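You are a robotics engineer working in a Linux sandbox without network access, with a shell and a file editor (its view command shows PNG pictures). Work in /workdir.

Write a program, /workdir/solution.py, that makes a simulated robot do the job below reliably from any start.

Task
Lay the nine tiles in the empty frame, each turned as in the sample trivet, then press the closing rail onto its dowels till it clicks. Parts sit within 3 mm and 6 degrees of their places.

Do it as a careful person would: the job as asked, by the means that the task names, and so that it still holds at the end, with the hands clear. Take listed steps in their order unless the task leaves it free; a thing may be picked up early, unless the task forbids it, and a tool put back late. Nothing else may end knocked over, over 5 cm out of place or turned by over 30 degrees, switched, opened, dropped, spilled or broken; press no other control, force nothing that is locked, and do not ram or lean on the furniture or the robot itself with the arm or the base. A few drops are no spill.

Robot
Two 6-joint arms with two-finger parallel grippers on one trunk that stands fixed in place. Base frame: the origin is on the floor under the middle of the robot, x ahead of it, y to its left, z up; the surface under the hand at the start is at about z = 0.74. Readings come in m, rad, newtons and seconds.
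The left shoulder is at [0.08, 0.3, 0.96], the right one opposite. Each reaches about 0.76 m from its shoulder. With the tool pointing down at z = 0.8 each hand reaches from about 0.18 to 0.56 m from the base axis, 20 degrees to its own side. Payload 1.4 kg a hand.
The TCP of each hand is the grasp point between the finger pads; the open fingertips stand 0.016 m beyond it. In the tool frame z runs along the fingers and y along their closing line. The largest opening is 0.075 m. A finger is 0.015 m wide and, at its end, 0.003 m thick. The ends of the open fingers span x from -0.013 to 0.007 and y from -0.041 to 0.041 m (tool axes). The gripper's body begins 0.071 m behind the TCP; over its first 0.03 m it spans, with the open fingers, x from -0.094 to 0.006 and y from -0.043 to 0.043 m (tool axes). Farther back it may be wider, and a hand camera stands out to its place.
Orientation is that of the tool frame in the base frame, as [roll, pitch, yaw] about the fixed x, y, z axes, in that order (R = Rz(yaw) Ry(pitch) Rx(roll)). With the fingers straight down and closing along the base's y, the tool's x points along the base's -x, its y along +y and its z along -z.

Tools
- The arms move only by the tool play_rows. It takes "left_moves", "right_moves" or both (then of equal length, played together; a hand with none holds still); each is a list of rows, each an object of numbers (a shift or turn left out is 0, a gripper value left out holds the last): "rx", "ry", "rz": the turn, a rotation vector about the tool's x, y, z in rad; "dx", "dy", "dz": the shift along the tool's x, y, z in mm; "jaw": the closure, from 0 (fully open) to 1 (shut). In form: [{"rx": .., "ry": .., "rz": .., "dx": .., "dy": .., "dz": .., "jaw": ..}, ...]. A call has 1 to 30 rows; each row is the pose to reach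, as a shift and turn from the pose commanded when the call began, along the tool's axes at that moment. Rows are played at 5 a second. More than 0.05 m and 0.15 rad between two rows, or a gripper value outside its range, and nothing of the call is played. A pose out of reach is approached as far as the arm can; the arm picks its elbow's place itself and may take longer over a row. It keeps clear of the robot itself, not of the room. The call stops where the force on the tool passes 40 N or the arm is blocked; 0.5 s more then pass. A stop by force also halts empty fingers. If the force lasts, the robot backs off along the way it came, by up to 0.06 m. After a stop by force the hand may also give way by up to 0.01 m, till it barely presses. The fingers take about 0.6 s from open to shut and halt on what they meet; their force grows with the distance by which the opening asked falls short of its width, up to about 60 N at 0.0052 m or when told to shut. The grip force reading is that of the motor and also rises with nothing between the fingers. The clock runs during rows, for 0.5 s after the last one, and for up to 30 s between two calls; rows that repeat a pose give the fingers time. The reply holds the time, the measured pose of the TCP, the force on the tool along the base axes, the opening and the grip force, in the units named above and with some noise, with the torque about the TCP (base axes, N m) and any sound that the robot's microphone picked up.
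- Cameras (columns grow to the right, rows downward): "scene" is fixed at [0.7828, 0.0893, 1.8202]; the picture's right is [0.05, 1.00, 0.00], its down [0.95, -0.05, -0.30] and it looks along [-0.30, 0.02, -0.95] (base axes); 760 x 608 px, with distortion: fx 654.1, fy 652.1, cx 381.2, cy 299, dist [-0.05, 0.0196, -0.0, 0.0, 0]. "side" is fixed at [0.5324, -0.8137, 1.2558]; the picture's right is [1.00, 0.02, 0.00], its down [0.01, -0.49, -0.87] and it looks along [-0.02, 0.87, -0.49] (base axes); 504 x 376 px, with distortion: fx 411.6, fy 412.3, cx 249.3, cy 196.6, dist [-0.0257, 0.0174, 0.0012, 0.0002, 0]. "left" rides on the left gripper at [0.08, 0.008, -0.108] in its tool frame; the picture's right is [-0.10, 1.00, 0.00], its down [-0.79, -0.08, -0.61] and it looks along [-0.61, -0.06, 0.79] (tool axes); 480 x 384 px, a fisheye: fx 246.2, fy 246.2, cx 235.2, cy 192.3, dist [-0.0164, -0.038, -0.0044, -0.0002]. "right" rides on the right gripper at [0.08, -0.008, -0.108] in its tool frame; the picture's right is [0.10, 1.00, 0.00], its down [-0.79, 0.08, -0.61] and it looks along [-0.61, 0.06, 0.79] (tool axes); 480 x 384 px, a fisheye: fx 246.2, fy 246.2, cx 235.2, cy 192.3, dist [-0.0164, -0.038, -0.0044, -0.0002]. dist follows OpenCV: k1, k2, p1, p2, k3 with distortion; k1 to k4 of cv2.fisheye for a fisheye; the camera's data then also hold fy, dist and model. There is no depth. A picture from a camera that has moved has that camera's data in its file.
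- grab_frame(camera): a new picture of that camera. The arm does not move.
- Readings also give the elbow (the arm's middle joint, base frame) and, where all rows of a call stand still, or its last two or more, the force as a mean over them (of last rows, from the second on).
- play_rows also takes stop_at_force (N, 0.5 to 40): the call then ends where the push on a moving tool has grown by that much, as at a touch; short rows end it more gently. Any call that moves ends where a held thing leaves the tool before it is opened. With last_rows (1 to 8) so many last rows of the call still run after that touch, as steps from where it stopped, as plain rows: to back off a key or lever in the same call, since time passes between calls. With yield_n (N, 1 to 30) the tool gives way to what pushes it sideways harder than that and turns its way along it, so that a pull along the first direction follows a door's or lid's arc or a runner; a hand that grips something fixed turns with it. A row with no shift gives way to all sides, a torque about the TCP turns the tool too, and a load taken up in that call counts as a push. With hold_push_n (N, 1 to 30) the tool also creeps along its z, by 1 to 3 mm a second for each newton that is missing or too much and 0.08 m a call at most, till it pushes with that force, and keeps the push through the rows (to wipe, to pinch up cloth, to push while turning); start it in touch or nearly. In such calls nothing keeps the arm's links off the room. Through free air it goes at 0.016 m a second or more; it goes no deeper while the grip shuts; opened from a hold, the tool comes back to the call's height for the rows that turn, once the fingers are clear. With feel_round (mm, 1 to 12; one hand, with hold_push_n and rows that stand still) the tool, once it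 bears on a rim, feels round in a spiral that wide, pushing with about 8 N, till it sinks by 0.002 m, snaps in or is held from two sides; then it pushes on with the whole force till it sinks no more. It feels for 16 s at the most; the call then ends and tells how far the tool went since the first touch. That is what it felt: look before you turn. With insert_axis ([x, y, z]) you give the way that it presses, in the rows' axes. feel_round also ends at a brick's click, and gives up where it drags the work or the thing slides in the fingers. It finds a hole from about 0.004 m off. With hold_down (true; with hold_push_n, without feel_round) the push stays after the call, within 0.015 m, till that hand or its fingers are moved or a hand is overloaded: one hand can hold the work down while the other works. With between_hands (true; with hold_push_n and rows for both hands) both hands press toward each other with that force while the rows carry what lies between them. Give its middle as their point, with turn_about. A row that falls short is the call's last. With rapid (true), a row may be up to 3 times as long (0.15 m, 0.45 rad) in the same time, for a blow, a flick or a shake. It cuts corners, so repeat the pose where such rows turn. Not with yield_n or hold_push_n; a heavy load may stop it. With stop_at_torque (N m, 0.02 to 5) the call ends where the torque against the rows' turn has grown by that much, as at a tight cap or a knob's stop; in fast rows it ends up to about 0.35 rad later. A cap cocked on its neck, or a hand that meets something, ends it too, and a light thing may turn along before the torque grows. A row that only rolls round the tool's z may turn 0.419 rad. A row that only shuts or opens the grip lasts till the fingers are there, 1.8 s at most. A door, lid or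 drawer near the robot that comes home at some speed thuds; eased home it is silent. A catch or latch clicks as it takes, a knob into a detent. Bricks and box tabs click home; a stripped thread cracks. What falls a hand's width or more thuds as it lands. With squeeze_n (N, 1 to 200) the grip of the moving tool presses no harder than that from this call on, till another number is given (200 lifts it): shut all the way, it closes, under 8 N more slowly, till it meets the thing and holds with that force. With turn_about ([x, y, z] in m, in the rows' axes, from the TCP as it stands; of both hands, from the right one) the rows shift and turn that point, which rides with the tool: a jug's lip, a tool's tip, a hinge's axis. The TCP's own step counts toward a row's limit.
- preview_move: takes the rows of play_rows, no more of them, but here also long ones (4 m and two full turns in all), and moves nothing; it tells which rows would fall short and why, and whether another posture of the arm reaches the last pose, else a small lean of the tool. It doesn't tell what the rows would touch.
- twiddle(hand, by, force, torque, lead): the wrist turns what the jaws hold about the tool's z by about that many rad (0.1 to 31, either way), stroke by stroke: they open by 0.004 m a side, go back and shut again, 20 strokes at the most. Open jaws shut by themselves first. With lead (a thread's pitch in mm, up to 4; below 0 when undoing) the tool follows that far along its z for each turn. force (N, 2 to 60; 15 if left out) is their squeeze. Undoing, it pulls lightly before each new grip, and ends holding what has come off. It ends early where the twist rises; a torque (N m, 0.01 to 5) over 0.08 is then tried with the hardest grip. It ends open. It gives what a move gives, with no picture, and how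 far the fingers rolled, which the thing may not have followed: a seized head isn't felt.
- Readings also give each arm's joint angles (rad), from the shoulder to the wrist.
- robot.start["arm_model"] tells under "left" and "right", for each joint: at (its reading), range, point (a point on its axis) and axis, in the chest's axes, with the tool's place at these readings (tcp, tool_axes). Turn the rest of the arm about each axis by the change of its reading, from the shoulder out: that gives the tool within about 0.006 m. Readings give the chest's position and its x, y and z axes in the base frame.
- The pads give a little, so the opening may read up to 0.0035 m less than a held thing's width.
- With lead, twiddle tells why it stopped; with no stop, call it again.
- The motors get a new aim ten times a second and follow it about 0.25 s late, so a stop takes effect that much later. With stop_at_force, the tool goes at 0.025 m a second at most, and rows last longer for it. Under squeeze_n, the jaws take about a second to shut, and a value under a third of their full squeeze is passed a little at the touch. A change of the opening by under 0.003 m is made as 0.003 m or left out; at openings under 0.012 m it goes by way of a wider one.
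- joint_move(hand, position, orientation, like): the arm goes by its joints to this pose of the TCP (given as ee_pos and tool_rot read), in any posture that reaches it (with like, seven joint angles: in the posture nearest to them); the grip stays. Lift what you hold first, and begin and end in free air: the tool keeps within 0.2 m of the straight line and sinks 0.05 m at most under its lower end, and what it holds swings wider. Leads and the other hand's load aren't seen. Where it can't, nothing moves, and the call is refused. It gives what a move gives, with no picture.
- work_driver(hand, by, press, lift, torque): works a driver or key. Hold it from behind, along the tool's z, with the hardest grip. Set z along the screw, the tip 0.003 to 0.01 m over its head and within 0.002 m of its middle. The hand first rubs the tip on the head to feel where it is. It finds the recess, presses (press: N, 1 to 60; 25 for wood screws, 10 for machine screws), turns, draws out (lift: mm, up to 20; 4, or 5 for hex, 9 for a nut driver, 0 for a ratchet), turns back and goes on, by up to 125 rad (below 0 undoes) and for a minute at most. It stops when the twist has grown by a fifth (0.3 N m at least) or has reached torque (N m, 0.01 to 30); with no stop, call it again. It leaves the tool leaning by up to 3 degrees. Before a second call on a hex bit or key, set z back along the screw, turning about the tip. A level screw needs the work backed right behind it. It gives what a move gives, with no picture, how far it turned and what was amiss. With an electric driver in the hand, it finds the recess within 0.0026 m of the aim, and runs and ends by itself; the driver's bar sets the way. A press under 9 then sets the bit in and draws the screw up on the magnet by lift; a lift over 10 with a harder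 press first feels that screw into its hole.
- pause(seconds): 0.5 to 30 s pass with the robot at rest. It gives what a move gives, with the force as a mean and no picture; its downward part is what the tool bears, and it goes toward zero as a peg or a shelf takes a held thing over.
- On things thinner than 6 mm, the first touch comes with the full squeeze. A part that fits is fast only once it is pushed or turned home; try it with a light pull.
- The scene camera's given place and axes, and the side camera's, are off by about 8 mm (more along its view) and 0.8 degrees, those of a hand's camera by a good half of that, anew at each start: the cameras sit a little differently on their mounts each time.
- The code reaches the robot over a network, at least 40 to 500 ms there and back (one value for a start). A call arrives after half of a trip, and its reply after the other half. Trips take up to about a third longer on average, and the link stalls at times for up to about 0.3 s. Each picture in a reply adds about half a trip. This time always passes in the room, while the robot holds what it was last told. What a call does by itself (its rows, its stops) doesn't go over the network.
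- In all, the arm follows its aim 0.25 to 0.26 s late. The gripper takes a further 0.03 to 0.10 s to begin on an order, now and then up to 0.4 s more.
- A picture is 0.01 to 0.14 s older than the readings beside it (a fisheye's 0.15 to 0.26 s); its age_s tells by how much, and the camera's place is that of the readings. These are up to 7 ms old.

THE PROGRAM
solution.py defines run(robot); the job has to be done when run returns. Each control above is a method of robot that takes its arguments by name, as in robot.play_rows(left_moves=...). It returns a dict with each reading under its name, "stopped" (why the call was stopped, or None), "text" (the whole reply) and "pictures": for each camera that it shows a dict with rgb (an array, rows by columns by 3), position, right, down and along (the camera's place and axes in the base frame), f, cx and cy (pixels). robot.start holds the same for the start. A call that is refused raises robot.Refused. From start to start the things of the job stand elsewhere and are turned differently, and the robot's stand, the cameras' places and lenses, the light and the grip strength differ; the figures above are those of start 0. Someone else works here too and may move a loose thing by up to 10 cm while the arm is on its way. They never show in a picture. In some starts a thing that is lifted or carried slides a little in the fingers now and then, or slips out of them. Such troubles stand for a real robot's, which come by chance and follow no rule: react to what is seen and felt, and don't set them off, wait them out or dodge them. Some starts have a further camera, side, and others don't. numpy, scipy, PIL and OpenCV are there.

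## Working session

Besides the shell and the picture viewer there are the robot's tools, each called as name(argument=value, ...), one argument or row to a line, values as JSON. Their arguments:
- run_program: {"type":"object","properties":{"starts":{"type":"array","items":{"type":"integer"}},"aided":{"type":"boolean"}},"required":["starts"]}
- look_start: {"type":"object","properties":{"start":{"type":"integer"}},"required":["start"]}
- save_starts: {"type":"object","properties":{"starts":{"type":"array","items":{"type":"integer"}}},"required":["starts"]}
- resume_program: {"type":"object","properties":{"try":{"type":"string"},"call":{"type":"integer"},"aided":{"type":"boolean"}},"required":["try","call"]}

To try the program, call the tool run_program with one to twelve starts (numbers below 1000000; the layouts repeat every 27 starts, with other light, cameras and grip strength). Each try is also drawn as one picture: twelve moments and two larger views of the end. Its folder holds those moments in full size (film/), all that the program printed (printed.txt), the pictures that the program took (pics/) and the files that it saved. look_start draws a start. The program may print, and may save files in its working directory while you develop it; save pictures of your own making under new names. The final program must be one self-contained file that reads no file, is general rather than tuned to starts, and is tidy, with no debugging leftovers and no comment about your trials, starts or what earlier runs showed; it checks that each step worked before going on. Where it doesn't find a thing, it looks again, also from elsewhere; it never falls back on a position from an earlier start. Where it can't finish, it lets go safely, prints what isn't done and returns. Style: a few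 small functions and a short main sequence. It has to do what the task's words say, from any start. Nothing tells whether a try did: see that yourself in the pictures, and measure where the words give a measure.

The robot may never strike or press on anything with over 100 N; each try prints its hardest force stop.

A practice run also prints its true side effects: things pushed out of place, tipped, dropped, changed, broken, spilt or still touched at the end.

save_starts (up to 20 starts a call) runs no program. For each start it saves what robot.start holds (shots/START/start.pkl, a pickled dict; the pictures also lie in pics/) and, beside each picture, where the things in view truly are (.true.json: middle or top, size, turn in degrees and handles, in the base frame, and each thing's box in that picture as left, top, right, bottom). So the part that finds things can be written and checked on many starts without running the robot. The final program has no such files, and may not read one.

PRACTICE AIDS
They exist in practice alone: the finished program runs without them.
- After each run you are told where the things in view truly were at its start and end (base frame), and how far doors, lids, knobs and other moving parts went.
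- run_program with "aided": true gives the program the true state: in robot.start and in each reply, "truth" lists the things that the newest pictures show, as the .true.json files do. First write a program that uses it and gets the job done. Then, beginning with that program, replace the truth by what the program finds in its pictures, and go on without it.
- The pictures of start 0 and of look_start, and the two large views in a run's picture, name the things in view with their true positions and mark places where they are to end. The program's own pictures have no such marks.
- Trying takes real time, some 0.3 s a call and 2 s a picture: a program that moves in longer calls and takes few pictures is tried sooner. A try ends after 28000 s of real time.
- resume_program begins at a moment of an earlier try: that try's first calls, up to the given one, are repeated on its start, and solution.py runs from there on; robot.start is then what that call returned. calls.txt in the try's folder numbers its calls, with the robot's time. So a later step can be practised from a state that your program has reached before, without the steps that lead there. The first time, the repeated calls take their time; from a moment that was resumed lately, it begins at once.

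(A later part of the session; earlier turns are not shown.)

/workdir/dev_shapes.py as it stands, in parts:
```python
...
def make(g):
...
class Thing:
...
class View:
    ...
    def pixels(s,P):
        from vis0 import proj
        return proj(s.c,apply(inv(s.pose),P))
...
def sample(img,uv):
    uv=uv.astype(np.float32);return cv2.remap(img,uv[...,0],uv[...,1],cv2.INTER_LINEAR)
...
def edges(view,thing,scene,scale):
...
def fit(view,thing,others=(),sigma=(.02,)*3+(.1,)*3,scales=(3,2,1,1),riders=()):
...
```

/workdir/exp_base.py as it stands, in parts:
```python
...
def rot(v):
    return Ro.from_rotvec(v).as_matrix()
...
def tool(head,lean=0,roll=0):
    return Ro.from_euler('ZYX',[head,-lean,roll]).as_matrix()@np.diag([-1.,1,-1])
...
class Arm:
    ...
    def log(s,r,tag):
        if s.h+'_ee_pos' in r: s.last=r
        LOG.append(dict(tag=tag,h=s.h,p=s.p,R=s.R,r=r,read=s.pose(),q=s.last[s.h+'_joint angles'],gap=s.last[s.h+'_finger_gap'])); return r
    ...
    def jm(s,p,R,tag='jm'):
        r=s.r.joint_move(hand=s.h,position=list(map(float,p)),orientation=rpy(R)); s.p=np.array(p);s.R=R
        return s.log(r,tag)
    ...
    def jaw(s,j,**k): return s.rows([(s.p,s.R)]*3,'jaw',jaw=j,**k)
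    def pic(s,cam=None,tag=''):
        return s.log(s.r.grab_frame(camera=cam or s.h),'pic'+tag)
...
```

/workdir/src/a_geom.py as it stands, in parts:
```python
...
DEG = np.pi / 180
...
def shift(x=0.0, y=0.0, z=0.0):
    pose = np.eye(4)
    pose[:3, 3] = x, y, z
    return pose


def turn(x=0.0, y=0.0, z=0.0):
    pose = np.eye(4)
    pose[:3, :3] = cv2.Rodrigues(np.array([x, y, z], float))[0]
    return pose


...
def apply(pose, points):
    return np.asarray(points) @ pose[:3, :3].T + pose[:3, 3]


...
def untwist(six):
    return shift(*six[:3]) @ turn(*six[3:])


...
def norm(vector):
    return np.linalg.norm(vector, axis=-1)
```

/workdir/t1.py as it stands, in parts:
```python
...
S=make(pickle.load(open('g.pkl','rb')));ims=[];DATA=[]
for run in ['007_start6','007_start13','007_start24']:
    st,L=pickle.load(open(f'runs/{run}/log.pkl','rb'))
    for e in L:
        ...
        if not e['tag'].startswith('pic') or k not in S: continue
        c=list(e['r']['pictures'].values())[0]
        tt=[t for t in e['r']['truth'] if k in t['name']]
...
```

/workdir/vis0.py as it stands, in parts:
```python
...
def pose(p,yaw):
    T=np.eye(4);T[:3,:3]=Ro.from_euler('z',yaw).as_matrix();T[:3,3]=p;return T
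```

View /workdir/v/a.png

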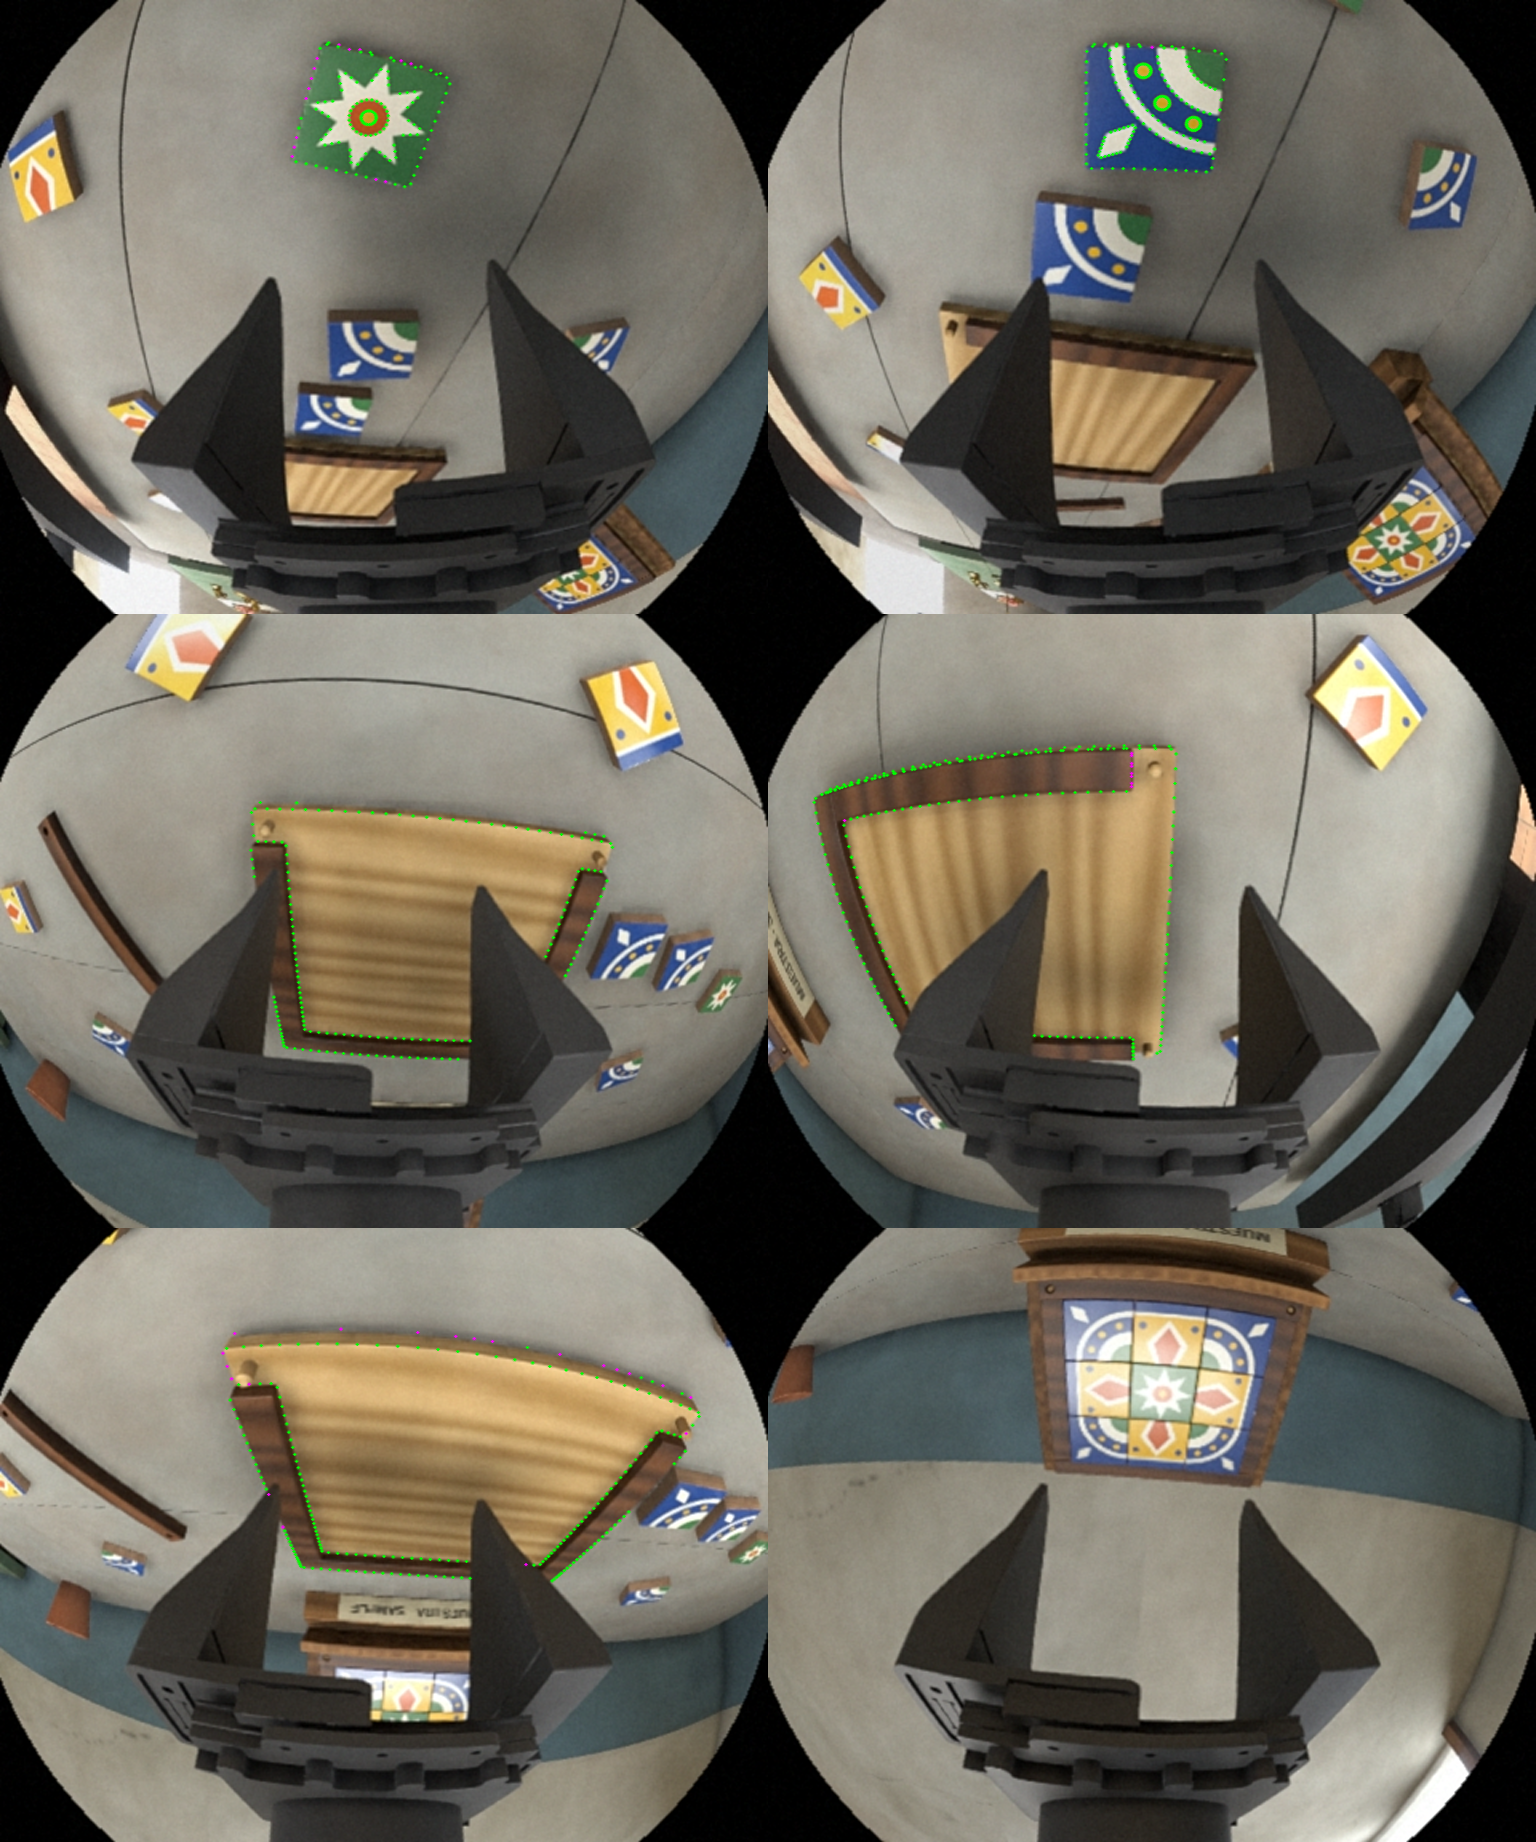

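```bash
cd /workdir; cat > t3.py <<'E'
from dev_shapes import *
import pickle
D=pickle.load(open('geo.pkl','rb'))
ims=[]
for k,c,f,p in D:
    if k not in('frame','rail'): continue
    v=View(c)
    for P in ([(-.085,-.085,0.003),(-.085,.085,0.003)] if k=='frame' else [(.085,0,0),(-.085,0,0)]):
        W=apply(p,P);uv=v.pixels(W);d=norm(W-v.pose[:3,3])
        if 15<uv[1]<270 and 20<uv[0]<460 and f[int(uv[1]),int(uv[0])] and d<.165:
            z=(W-v.pose[:3,3])/d;x=np.cross(z,[0,0,1.]);x/=norm(x);y=np.cross(z,x)
            g=np.arange(-.018,.018,.00012);X,Y=np.meshgrid(g,g)
            uv=v.pixels(W+X[...,None]*x+Y[...,None]*y).astype(np.float32)
            im=cv2.remap(c['rgb'],uv[...,0],uv[...,1],cv2.INTER_CUBIC)
            cv2.putText(im,f'{np.degrees(np.arcsin(-z[2])):.0f}deg {d*1e3:.0f}',(5,15),0,.5,(255,255,0))
            ims.append((d,im))
ims=[i for d,i in sorted(ims,key=lambda t:t[0])][:15]
while len(ims)%5: ims.append(ims[0]*0)
cv2.imwrite('v/a.png',np.vstack([np.hstack(ims[i:i+5]) for i in range(0,len(ims),5)])[:,:,::-1])
E
python3 t3.py
```

```text
(no output)
```

View /workdir/v/a.png

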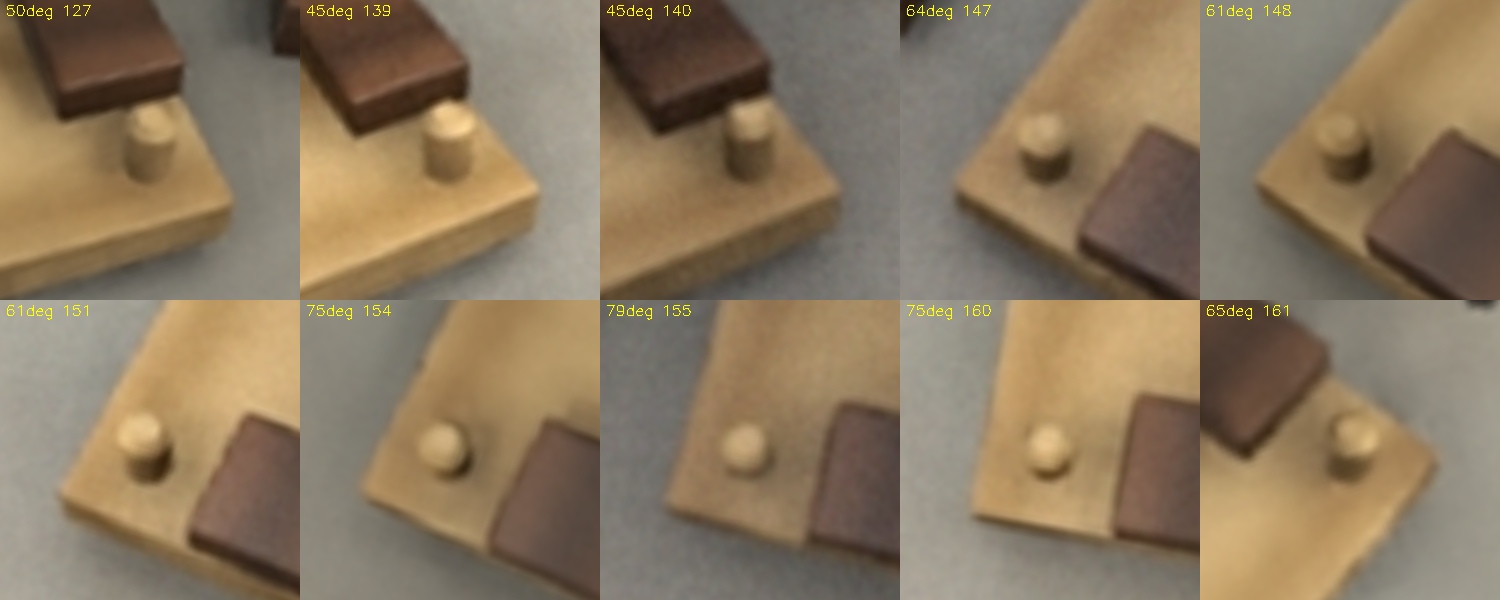

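```bash
cd /workdir; cat > t4.py <<'E'
from dev_shapes import *
import pickle,time
np.set_printoptions(precision=2,suppress=True,linewidth=200)
g=pickle.load(open('g.pkl','rb'));S=make(g)
CELL={(0,0):('green',0)}
for k in range(4):
    c,s=np.cos(k*np.pi/2),np.sin(k*np.pi/2)
    CELL[(round(c-s),round(s+c))]=('blue',k);CELL[(round(-s),round(c))]=('yellow',k)
for run in ['007_start6','007_start13','007_start24']:
    st,L=pickle.load(open(f'runs/{run}/log.pkl','rb'))
    for e in [e for e in L if e['tag']=='picframe'][-1:]:
        c=list(e['r']['pictures'].values())[0];v=View(c);v.free[158:]=0
        t=[t for t in e['r']['truth'] if 'sample' in t['name']][0]
        T=shift(*t['centre'])@turn(y=-55*DEG)@shift(z=.011)
        best=None
        for dx in (-.03,-.015,0,.015,.03):
          for dy in (-.03,-.015,0,.015,.03):
            p,q,info=fit(v,Thing(S['green'],T@shift(dx,dy)),scales=(2,1,1),sigma=(.02,)*3+(.03,)*3)
            if best is None or q>best[0]: best=(q,p)
        T=best[1];offs={k:np.array([k[0]*.0505,k[1]*.0505,0]) for k in CELL}
        for it in range(6):
            th={k:Thing(S[CELL[k][0]],T@shift(*offs[k])@turn(z=CELL[k][1]*np.pi/2)) for k in CELL}
            M={k:edges(v,th[k],list(th.values()),2 if it<2 else 1) for k in CELL}
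            from scipy.optimize import least_squares
            def res(x):
                out=[]
                for k in CELL:
                    idx,tgt,n,w,_=M[k];m=np.array([th[k].shape.group[i][0]=='m' for i in idx],bool)
                    P=apply(T@untwist(x[:6])@shift(k[0]*x[6],k[1]*x[7])@turn(z=CELL[k][1]*np.pi/2),th[k].shape.points[idx[m]])
                    out.append(((v.pixels(P)-tgt[m])*n[m]).sum(1))
                return np.concatenate(out)
            r=least_squares(res,np.r_[np.zeros(6),.0505,.0505],loss='cauchy',f_scale=.4,x_scale=.01);T=T@untwist(r.x[:6])
            offs={k:np.array([k[0]*r.x[6],k[1]*r.x[7],0]) for k in CELL}
        print(run,best[0],'pitch',r.x[6:]*1e3,np.median(np.abs(r.fun)),len(r.fun))
        gg=np.arange(-.105,.105,.0003);X,Y=np.meshgrid(gg,gg)
        if run=='007_start6': cv2.imwrite('v/a.png',sample(v.rgb,v.pixels(apply(T,np.stack([-Y,-X,0*X],-1))))[:,:,::-1])
E
python3 t4.py
cp exp_base.py solution.py; cat >> solution.py <<'E'
def go(robot):
    A=Arm(robot,'right');B=Arm(robot,'left')
    A.jm([0.36,-0.03,0.84],tool(0));
    for p,R in [([0.33,0.06,0.87],tool(-1.57,0.35)),([0.35,0.05,0.85],tool(-1.57,0.35))]:
        try: B.jm(p,R); B.pic()
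        except robot.Refused as e: print(e)
    B.jm([0.3,0.4,0.95],tool(0))
    A.jm([0.36,-0.5,0.98],tool(0)); A.pic('side')
    A.jm([0.42,-0.5,0.93],tool(0)); A.pic('side')
    A.jm([0.28,-0.45,0.90],tool(0));
    for j in [0,.2,.4,.6,.8,1]:
        A.jaw(j);A.pic()
    B.jm([0.28,0.45,0.90],tool(0));
    for j in [0,.2,.4,.6,.8,1]:
        B.jaw(j);B.pic()
    for p,R in [([0.50,-0.62,1.0],tool(-0.6)),([0.48,-0.66,1.05],tool(-1.2,.5)@rot([0,0,1.2]))]:
        try: A.jm(p,R); A.pic('side')
        except robot.Refused as e: print(e)
E
```

```text
007_start6 0.6153846153846154 pitch [50.93 50.93] 0.11432000921435846 1149
007_start13 0.6153846153846154 pitch [50.92 50.95] 0.10743180364556726 1149
007_start24 0.7321428571428571 pitch [50.84 50.9 ] 0.11518073794709549 1119[ WARN:0@1.765] global loadsave.cpp:1063 imwrite_ Unsupported depth image for selected encoder is fallbacked to CV_8U.
```

View /workdir/v/a.png

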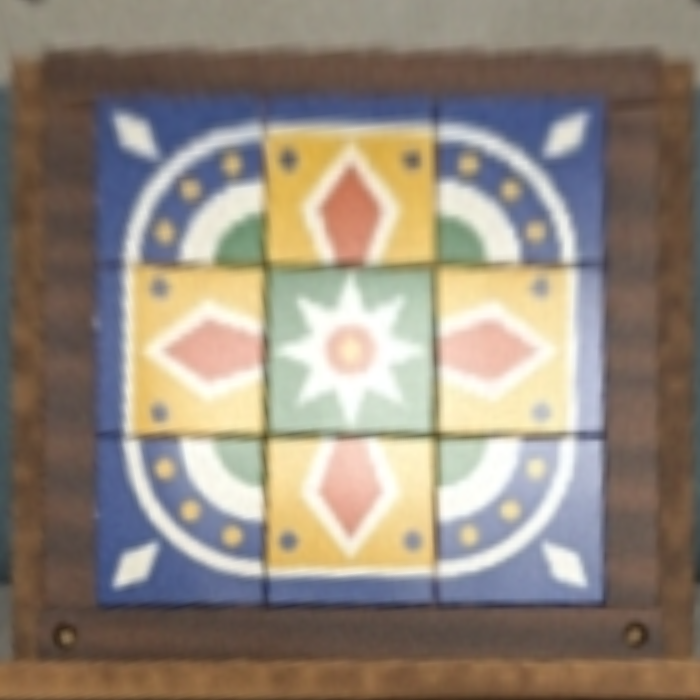

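run_program(
  starts=[6],
)

```text
start 6: the program ran to its end; ended at 27 s after 36 calls; force stops 0; side effects: none; picture: runs/008_start6/film.png
truly, at the start (base frame, m): green tile middle [0.435, 0.293, 0.745], turned -1.0 degrees; yellow tile middle [0.467, -0.404, 0.745], turned 6.0 degrees; blue tile middle [0.471, 0.165, 0.745], turned -167.0 degrees; yellow tile middle [0.295, -0.179, 0.745], turned 145.0 degrees; blue tile middle [0.633, -0.352, 0.745], turned -35.0 degrees; yellow tile middle [0.312, 0.042, 0.745], turned -54.0 degrees; blue tile middle [0.461, 0.094, 0.745], turned -177.0 degrees; yellow tile middle [0.269, 0.252, 0.745], turned 19.0 degrees; blue tile middle [0.631, 0.187, 0.745], turned -67.0 degrees; closing rail middle [0.471, -0.275, 0.745], turned -158.0 degrees; empty trivet frame middle [0.48, -0.05, 0.75], turned -90.0 degrees
truly, at the end (base frame, m): green tile middle [0.435, 0.293, 0.745], turned -1.0 degrees; yellow tile middle [0.467, -0.404, 0.745], turned 6.0 degrees; blue tile middle [0.471, 0.165, 0.745], turned -167.0 degrees; yellow tile middle [0.295, -0.179, 0.745], turned 145.0 degrees; blue tile middle [0.633, -0.352, 0.745], turned -35.0 degrees; yellow tile middle [0.312, 0.042, 0.745], turned -54.0 degrees; blue tile middle [0.461, 0.094, 0.745], turned -177.0 degrees; yellow tile middle [0.269, 0.252, 0.745], turned 19.0 degrees; blue tile middle [0.631, 0.187, 0.745], turned -67.0 degrees; closing rail middle [0.471, -0.275, 0.745], turned -158.0 degrees
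it found no way there; nothing moved
it found no way there; nothing moved
it found no way there; nothing moved
it found no way there; nothing moved
```

```bash
cd /workdir; ls; ls runs src; cat src/a_geom.py; cat exp_base.py; cat kin.py
```

```text
an1.py
dev_shapes.py
exp_base.py
g.pkl
geo.pkl
kin.py
lay.py
mont.py
pics
runs
shots
solution.py
src
start0
t1.py
t2.py
t3.py
t4.py
v
vis0.py
runs:
003_start1
004_start0
005_start0
006_start0
006_start6
006_start9
007_start13
007_start24
007_start6
008_start6

src:
a_geom.py
import itertools
from dataclasses import dataclass

import cv2
import numpy as np
from scipy.ndimage import gaussian_filter1d
from scipy.spatial.transform import Rotation

MM = 0.001
DEG = np.pi / 180


# ---------------------------------------------------------------- poses (4 x 4 matrices)

def shift(x=0.0, y=0.0, z=0.0):
    pose = np.eye(4)
    pose[:3, 3] = x, y, z
    return pose


def turn(x=0.0, y=0.0, z=0.0):
    pose = np.eye(4)
    pose[:3, :3] = cv2.Rodrigues(np.array([x, y, z], float))[0]
    return pose


def inv(pose):
    return np.linalg.inv(pose)


def apply(pose, points):
    return np.asarray(points) @ pose[:3, :3].T + pose[:3, 3]


def twist(pose):
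    """The shift and the rotation vector of a pose."""
    return np.r_[pose[:3, 3], Rotation.from_matrix(pose[:3, :3]).as_rotvec()]


def untwist(six):
    return shift(*six[:3]) @ turn(*six[3:])


def pose_of(position, axes):
    pose = shift(*position)
    pose[:3, :3] = Rotation.from_matrix(np.transpose(axes)).as_matrix()
    return pose


def yaw_of(pose):
    return np.arctan2(pose[1, 0] - pose[0, 1], pose[0, 0] + pose[1, 1])


def tilt_of(pose):
    return np.arccos(np.clip(pose[2, 2], -1, 1))


def level(pose, z):
    """The same place and yaw, lying flat at height z."""
    return shift(pose[0, 3], pose[1, 3], z) @ turn(z=yaw_of(pose))


def wrap(angle, period=2 * np.pi):
    return (angle + period / 2) % period - period / 2


def norm(vector):
    return np.linalg.norm(vector, axis=-1)
import numpy as np
from scipy.spatial.transform import Rotation as Ro
def rot(v):
    return Ro.from_rotvec(v).as_matrix()
class Kin:
    def __init__(s,start,h):
        m=start['arm_model'][h]; k=[0,1,3,4,5,6]
        s.k=k
        s.at=np.array(m['at'])[k]; s.rng=np.array(m['range'])[k]
        s.pt=np.array(m['point'])[k]+np.array(start['chest position']); s.ax=np.array(m['axis'])[k]
        s.ax/=np.linalg.norm(s.ax,axis=1)[:,None]
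        s.tcp=np.array(m['tcp'])+np.array(start['chest position']); 
        u,_,vt=np.linalg.svd(np.array(m['tool_axes']).T); s.R0=u@vt
    def fk(s,q):
        R=np.eye(3);t=np.zeros(3);A=[];P=[]
        for i in range(6):
            A.append(R@s.ax[i]);P.append(R@s.pt[i]+t)
            Ri=rot(s.ax[i]*(q[i]-s.at[i]))
            t=t+R@(s.pt[i]-Ri@s.pt[i]);R=R@Ri
        return R@s.tcp+t,R@s.R0,np.array(A),np.array(P)
    def ik(s,p,R,q=None,m=0.03):
        q=np.array([0,0.8,1.2,1.0,1.57,0.]) if q is None else q.copy()
        for it in range(60):
            p1,R1,A,P=s.fk(q)
            e=np.r_[p-p1,0.2*Ro.from_matrix(R@R1.T).as_rotvec()]
            if np.linalg.norm(e)<1e-4: return q,True
            J=np.vstack([np.cross(A,p1-P).T,0.2*A.T])
            d=J.T@np.linalg.solve(J@J.T+1e-4*np.eye(6),e)
            d*=min(1,0.4/np.abs(d).max())
            q=np.clip(q+d,s.rng[:,0]+m,s.rng[:,1]-m)
        return q,False
def tool(head,lean=0,roll=0):
    return Ro.from_euler('ZYX',[head,-lean,roll]).as_matrix()@np.diag([-1.,1,-1])
import pickle,time
def rpy(R): return Ro.from_matrix(R).as_euler('xyz').tolist()
LOG=[]
class Arm:
    def __init__(s,robot,h):
        s.r=robot;s.h=h;s.K=Kin(robot.start,h);s.last=robot.start;s.p,s.R=s.pose()
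    def pose(s):
        return np.array(s.last[s.h+'_ee_pos']),Ro.from_euler('xyz',s.last[s.h+'_tool_rot']).as_matrix()
    def log(s,r,tag):
        if s.h+'_ee_pos' in r: s.last=r
        LOG.append(dict(tag=tag,h=s.h,p=s.p,R=s.R,r=r,read=s.pose(),q=s.last[s.h+'_joint angles'],gap=s.last[s.h+'_finger_gap'])); return r
    def show(s,tag):
        r=s.last;print(tag,r['t'],'cmd',np.round(s.p*1e3,1),'read',np.round(s.pose()[0]*1e3,1),'F',r[s.h+'_wrist_force'],'gap',r[s.h+'_finger_gap'],r['stopped'],[l for l in r['text'].split('\n') if 'sound' in l or 'heard' in l])
    def jm(s,p,R,tag='jm'):
        r=s.r.joint_move(hand=s.h,position=list(map(float,p)),orientation=rpy(R)); s.p=np.array(p);s.R=R
        return s.log(r,tag)
    def rows(s,poses,tag,jaw=None,**k):
        rows=[]
        for p,R in poses:
            d=s.R.T@(p-s.p)*1000; v=Ro.from_matrix(s.R.T@R).as_rotvec()
            rows.append(dict(zip(['dx','dy','dz','rx','ry','rz'],map(float,np.r_[d,v]))))
            if jaw is not None: rows[-1]['jaw']=jaw
        r=s.r.play_rows(**{s.h+'_moves':rows},**k); s.p,s.R=poses[-1]
        return s.log(r,tag)
    def line(s,p,R=None,step=0.03,tag='line',**k):
        p=np.array(p);R=s.R if R is None else R
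        v=Ro.from_matrix(s.R.T@R).as_rotvec();n=int(max(np.linalg.norm(p-s.p)/step,np.linalg.norm(v)/0.13))+1
        return s.rows([(s.p+(p-s.p)*i/n,s.R@rot(v*i/n)) for i in range(1,n+1)],tag,**k)
    def jaw(s,j,**k): return s.rows([(s.p,s.R)]*3,'jaw',jaw=j,**k)
    def pic(s,cam=None,tag=''):
        return s.log(s.r.grab_frame(camera=cam or s.h),'pic'+tag)
def truth(A,name):
    r=A.r.grab_frame(camera='scene')
    print([(t['name'],t['centre'],t['yaw']) for t in r['truth'] if name in t['name']])
def run(robot):
    try: go(robot)
    finally: pickle.dump((robot.start,LOG),open('log.pkl','wb'))
import numpy as np
from scipy.spatial.transform import Rotation as Ro
def rot(v):
    return Ro.from_rotvec(v).as_matrix()
class Kin:
    def __init__(s,start,h):
        m=start['arm_model'][h]; k=[0,1,3,4,5,6]
        s.k=k
        s.at=np.array(m['at'])[k]; s.rng=np.array(m['range'])[k]
        s.pt=np.array(m['point'])[k]+np.array(start['chest position']); s.ax=np.array(m['axis'])[k]
        s.ax/=np.linalg.norm(s.ax,axis=1)[:,None]
        s.tcp=np.array(m['tcp'])+np.array(start['chest position']); 
        u,_,vt=np.linalg.svd(np.array(m['tool_axes']).T); s.R0=u@vt
    def fk(s,q):
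        R=np.eye(3);t=np.zeros(3);A=[];P=[]
        for i in range(6):
            A.append(R@s.ax[i]);P.append(R@s.pt[i]+t)
            Ri=rot(s.ax[i]*(q[i]-s.at[i]))
            t=t+R@(s.pt[i]-Ri@s.pt[i]);R=R@Ri
        return R@s.tcp+t,R@s.R0,np.array(A),np.array(P)
    def ik(s,p,R,q=None,m=0.03):
        q=np.array([0,0.8,1.2,1.0,1.57,0.]) if q is None else q.copy()
        for it in range(60):
            p1,R1,A,P=s.fk(q)
            e=np.r_[p-p1,0.2*Ro.from_matrix(R@R1.T).as_rotvec()]
            if np.linalg.norm(e)<1e-4: return q,True
            J=np.vstack([np.cross(A,p1-P).T,0.2*A.T])
            d=J.T@np.linalg.solve(J@J.T+1e-4*np.eye(6),e)
            d*=min(1,0.4/np.abs(d).max())
            q=np.clip(q+d,s.rng[:,0]+m,s.rng[:,1]-m)
        return q,False
def tool(head,lean=0,roll=0):
    return Ro.from_euler('ZYX',[head,-lean,roll]).as_matrix()@np.diag([-1.,1,-1])
if __name__=='__main__':
    import pickle
    st=pickle.load(open('shots/0/start.pkl','rb'))
    K=Kin(st,'right')
    print(K.fk(np.array(st['right_joint angles'])[K.k])[:2]); print(np.round(tool(0,0.3),2))
    for lean in [0,10,20,30,40,50,60,70]:
        for dh in [0,25,45,90]:
            ok=[]
            q=None
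            for r in np.arange(0.3,0.8,0.01):
                q1,g=K.ik(np.array([0.06+r,-0.3,0.76]),tool(np.radians(dh),np.radians(lean)),q)
                if g: ok.append((r,q1)); q=q1
            if ok: print(lean,dh,round(ok[0][0],2),round(ok[-1][0],2),np.round(ok[-1][1],2))
```

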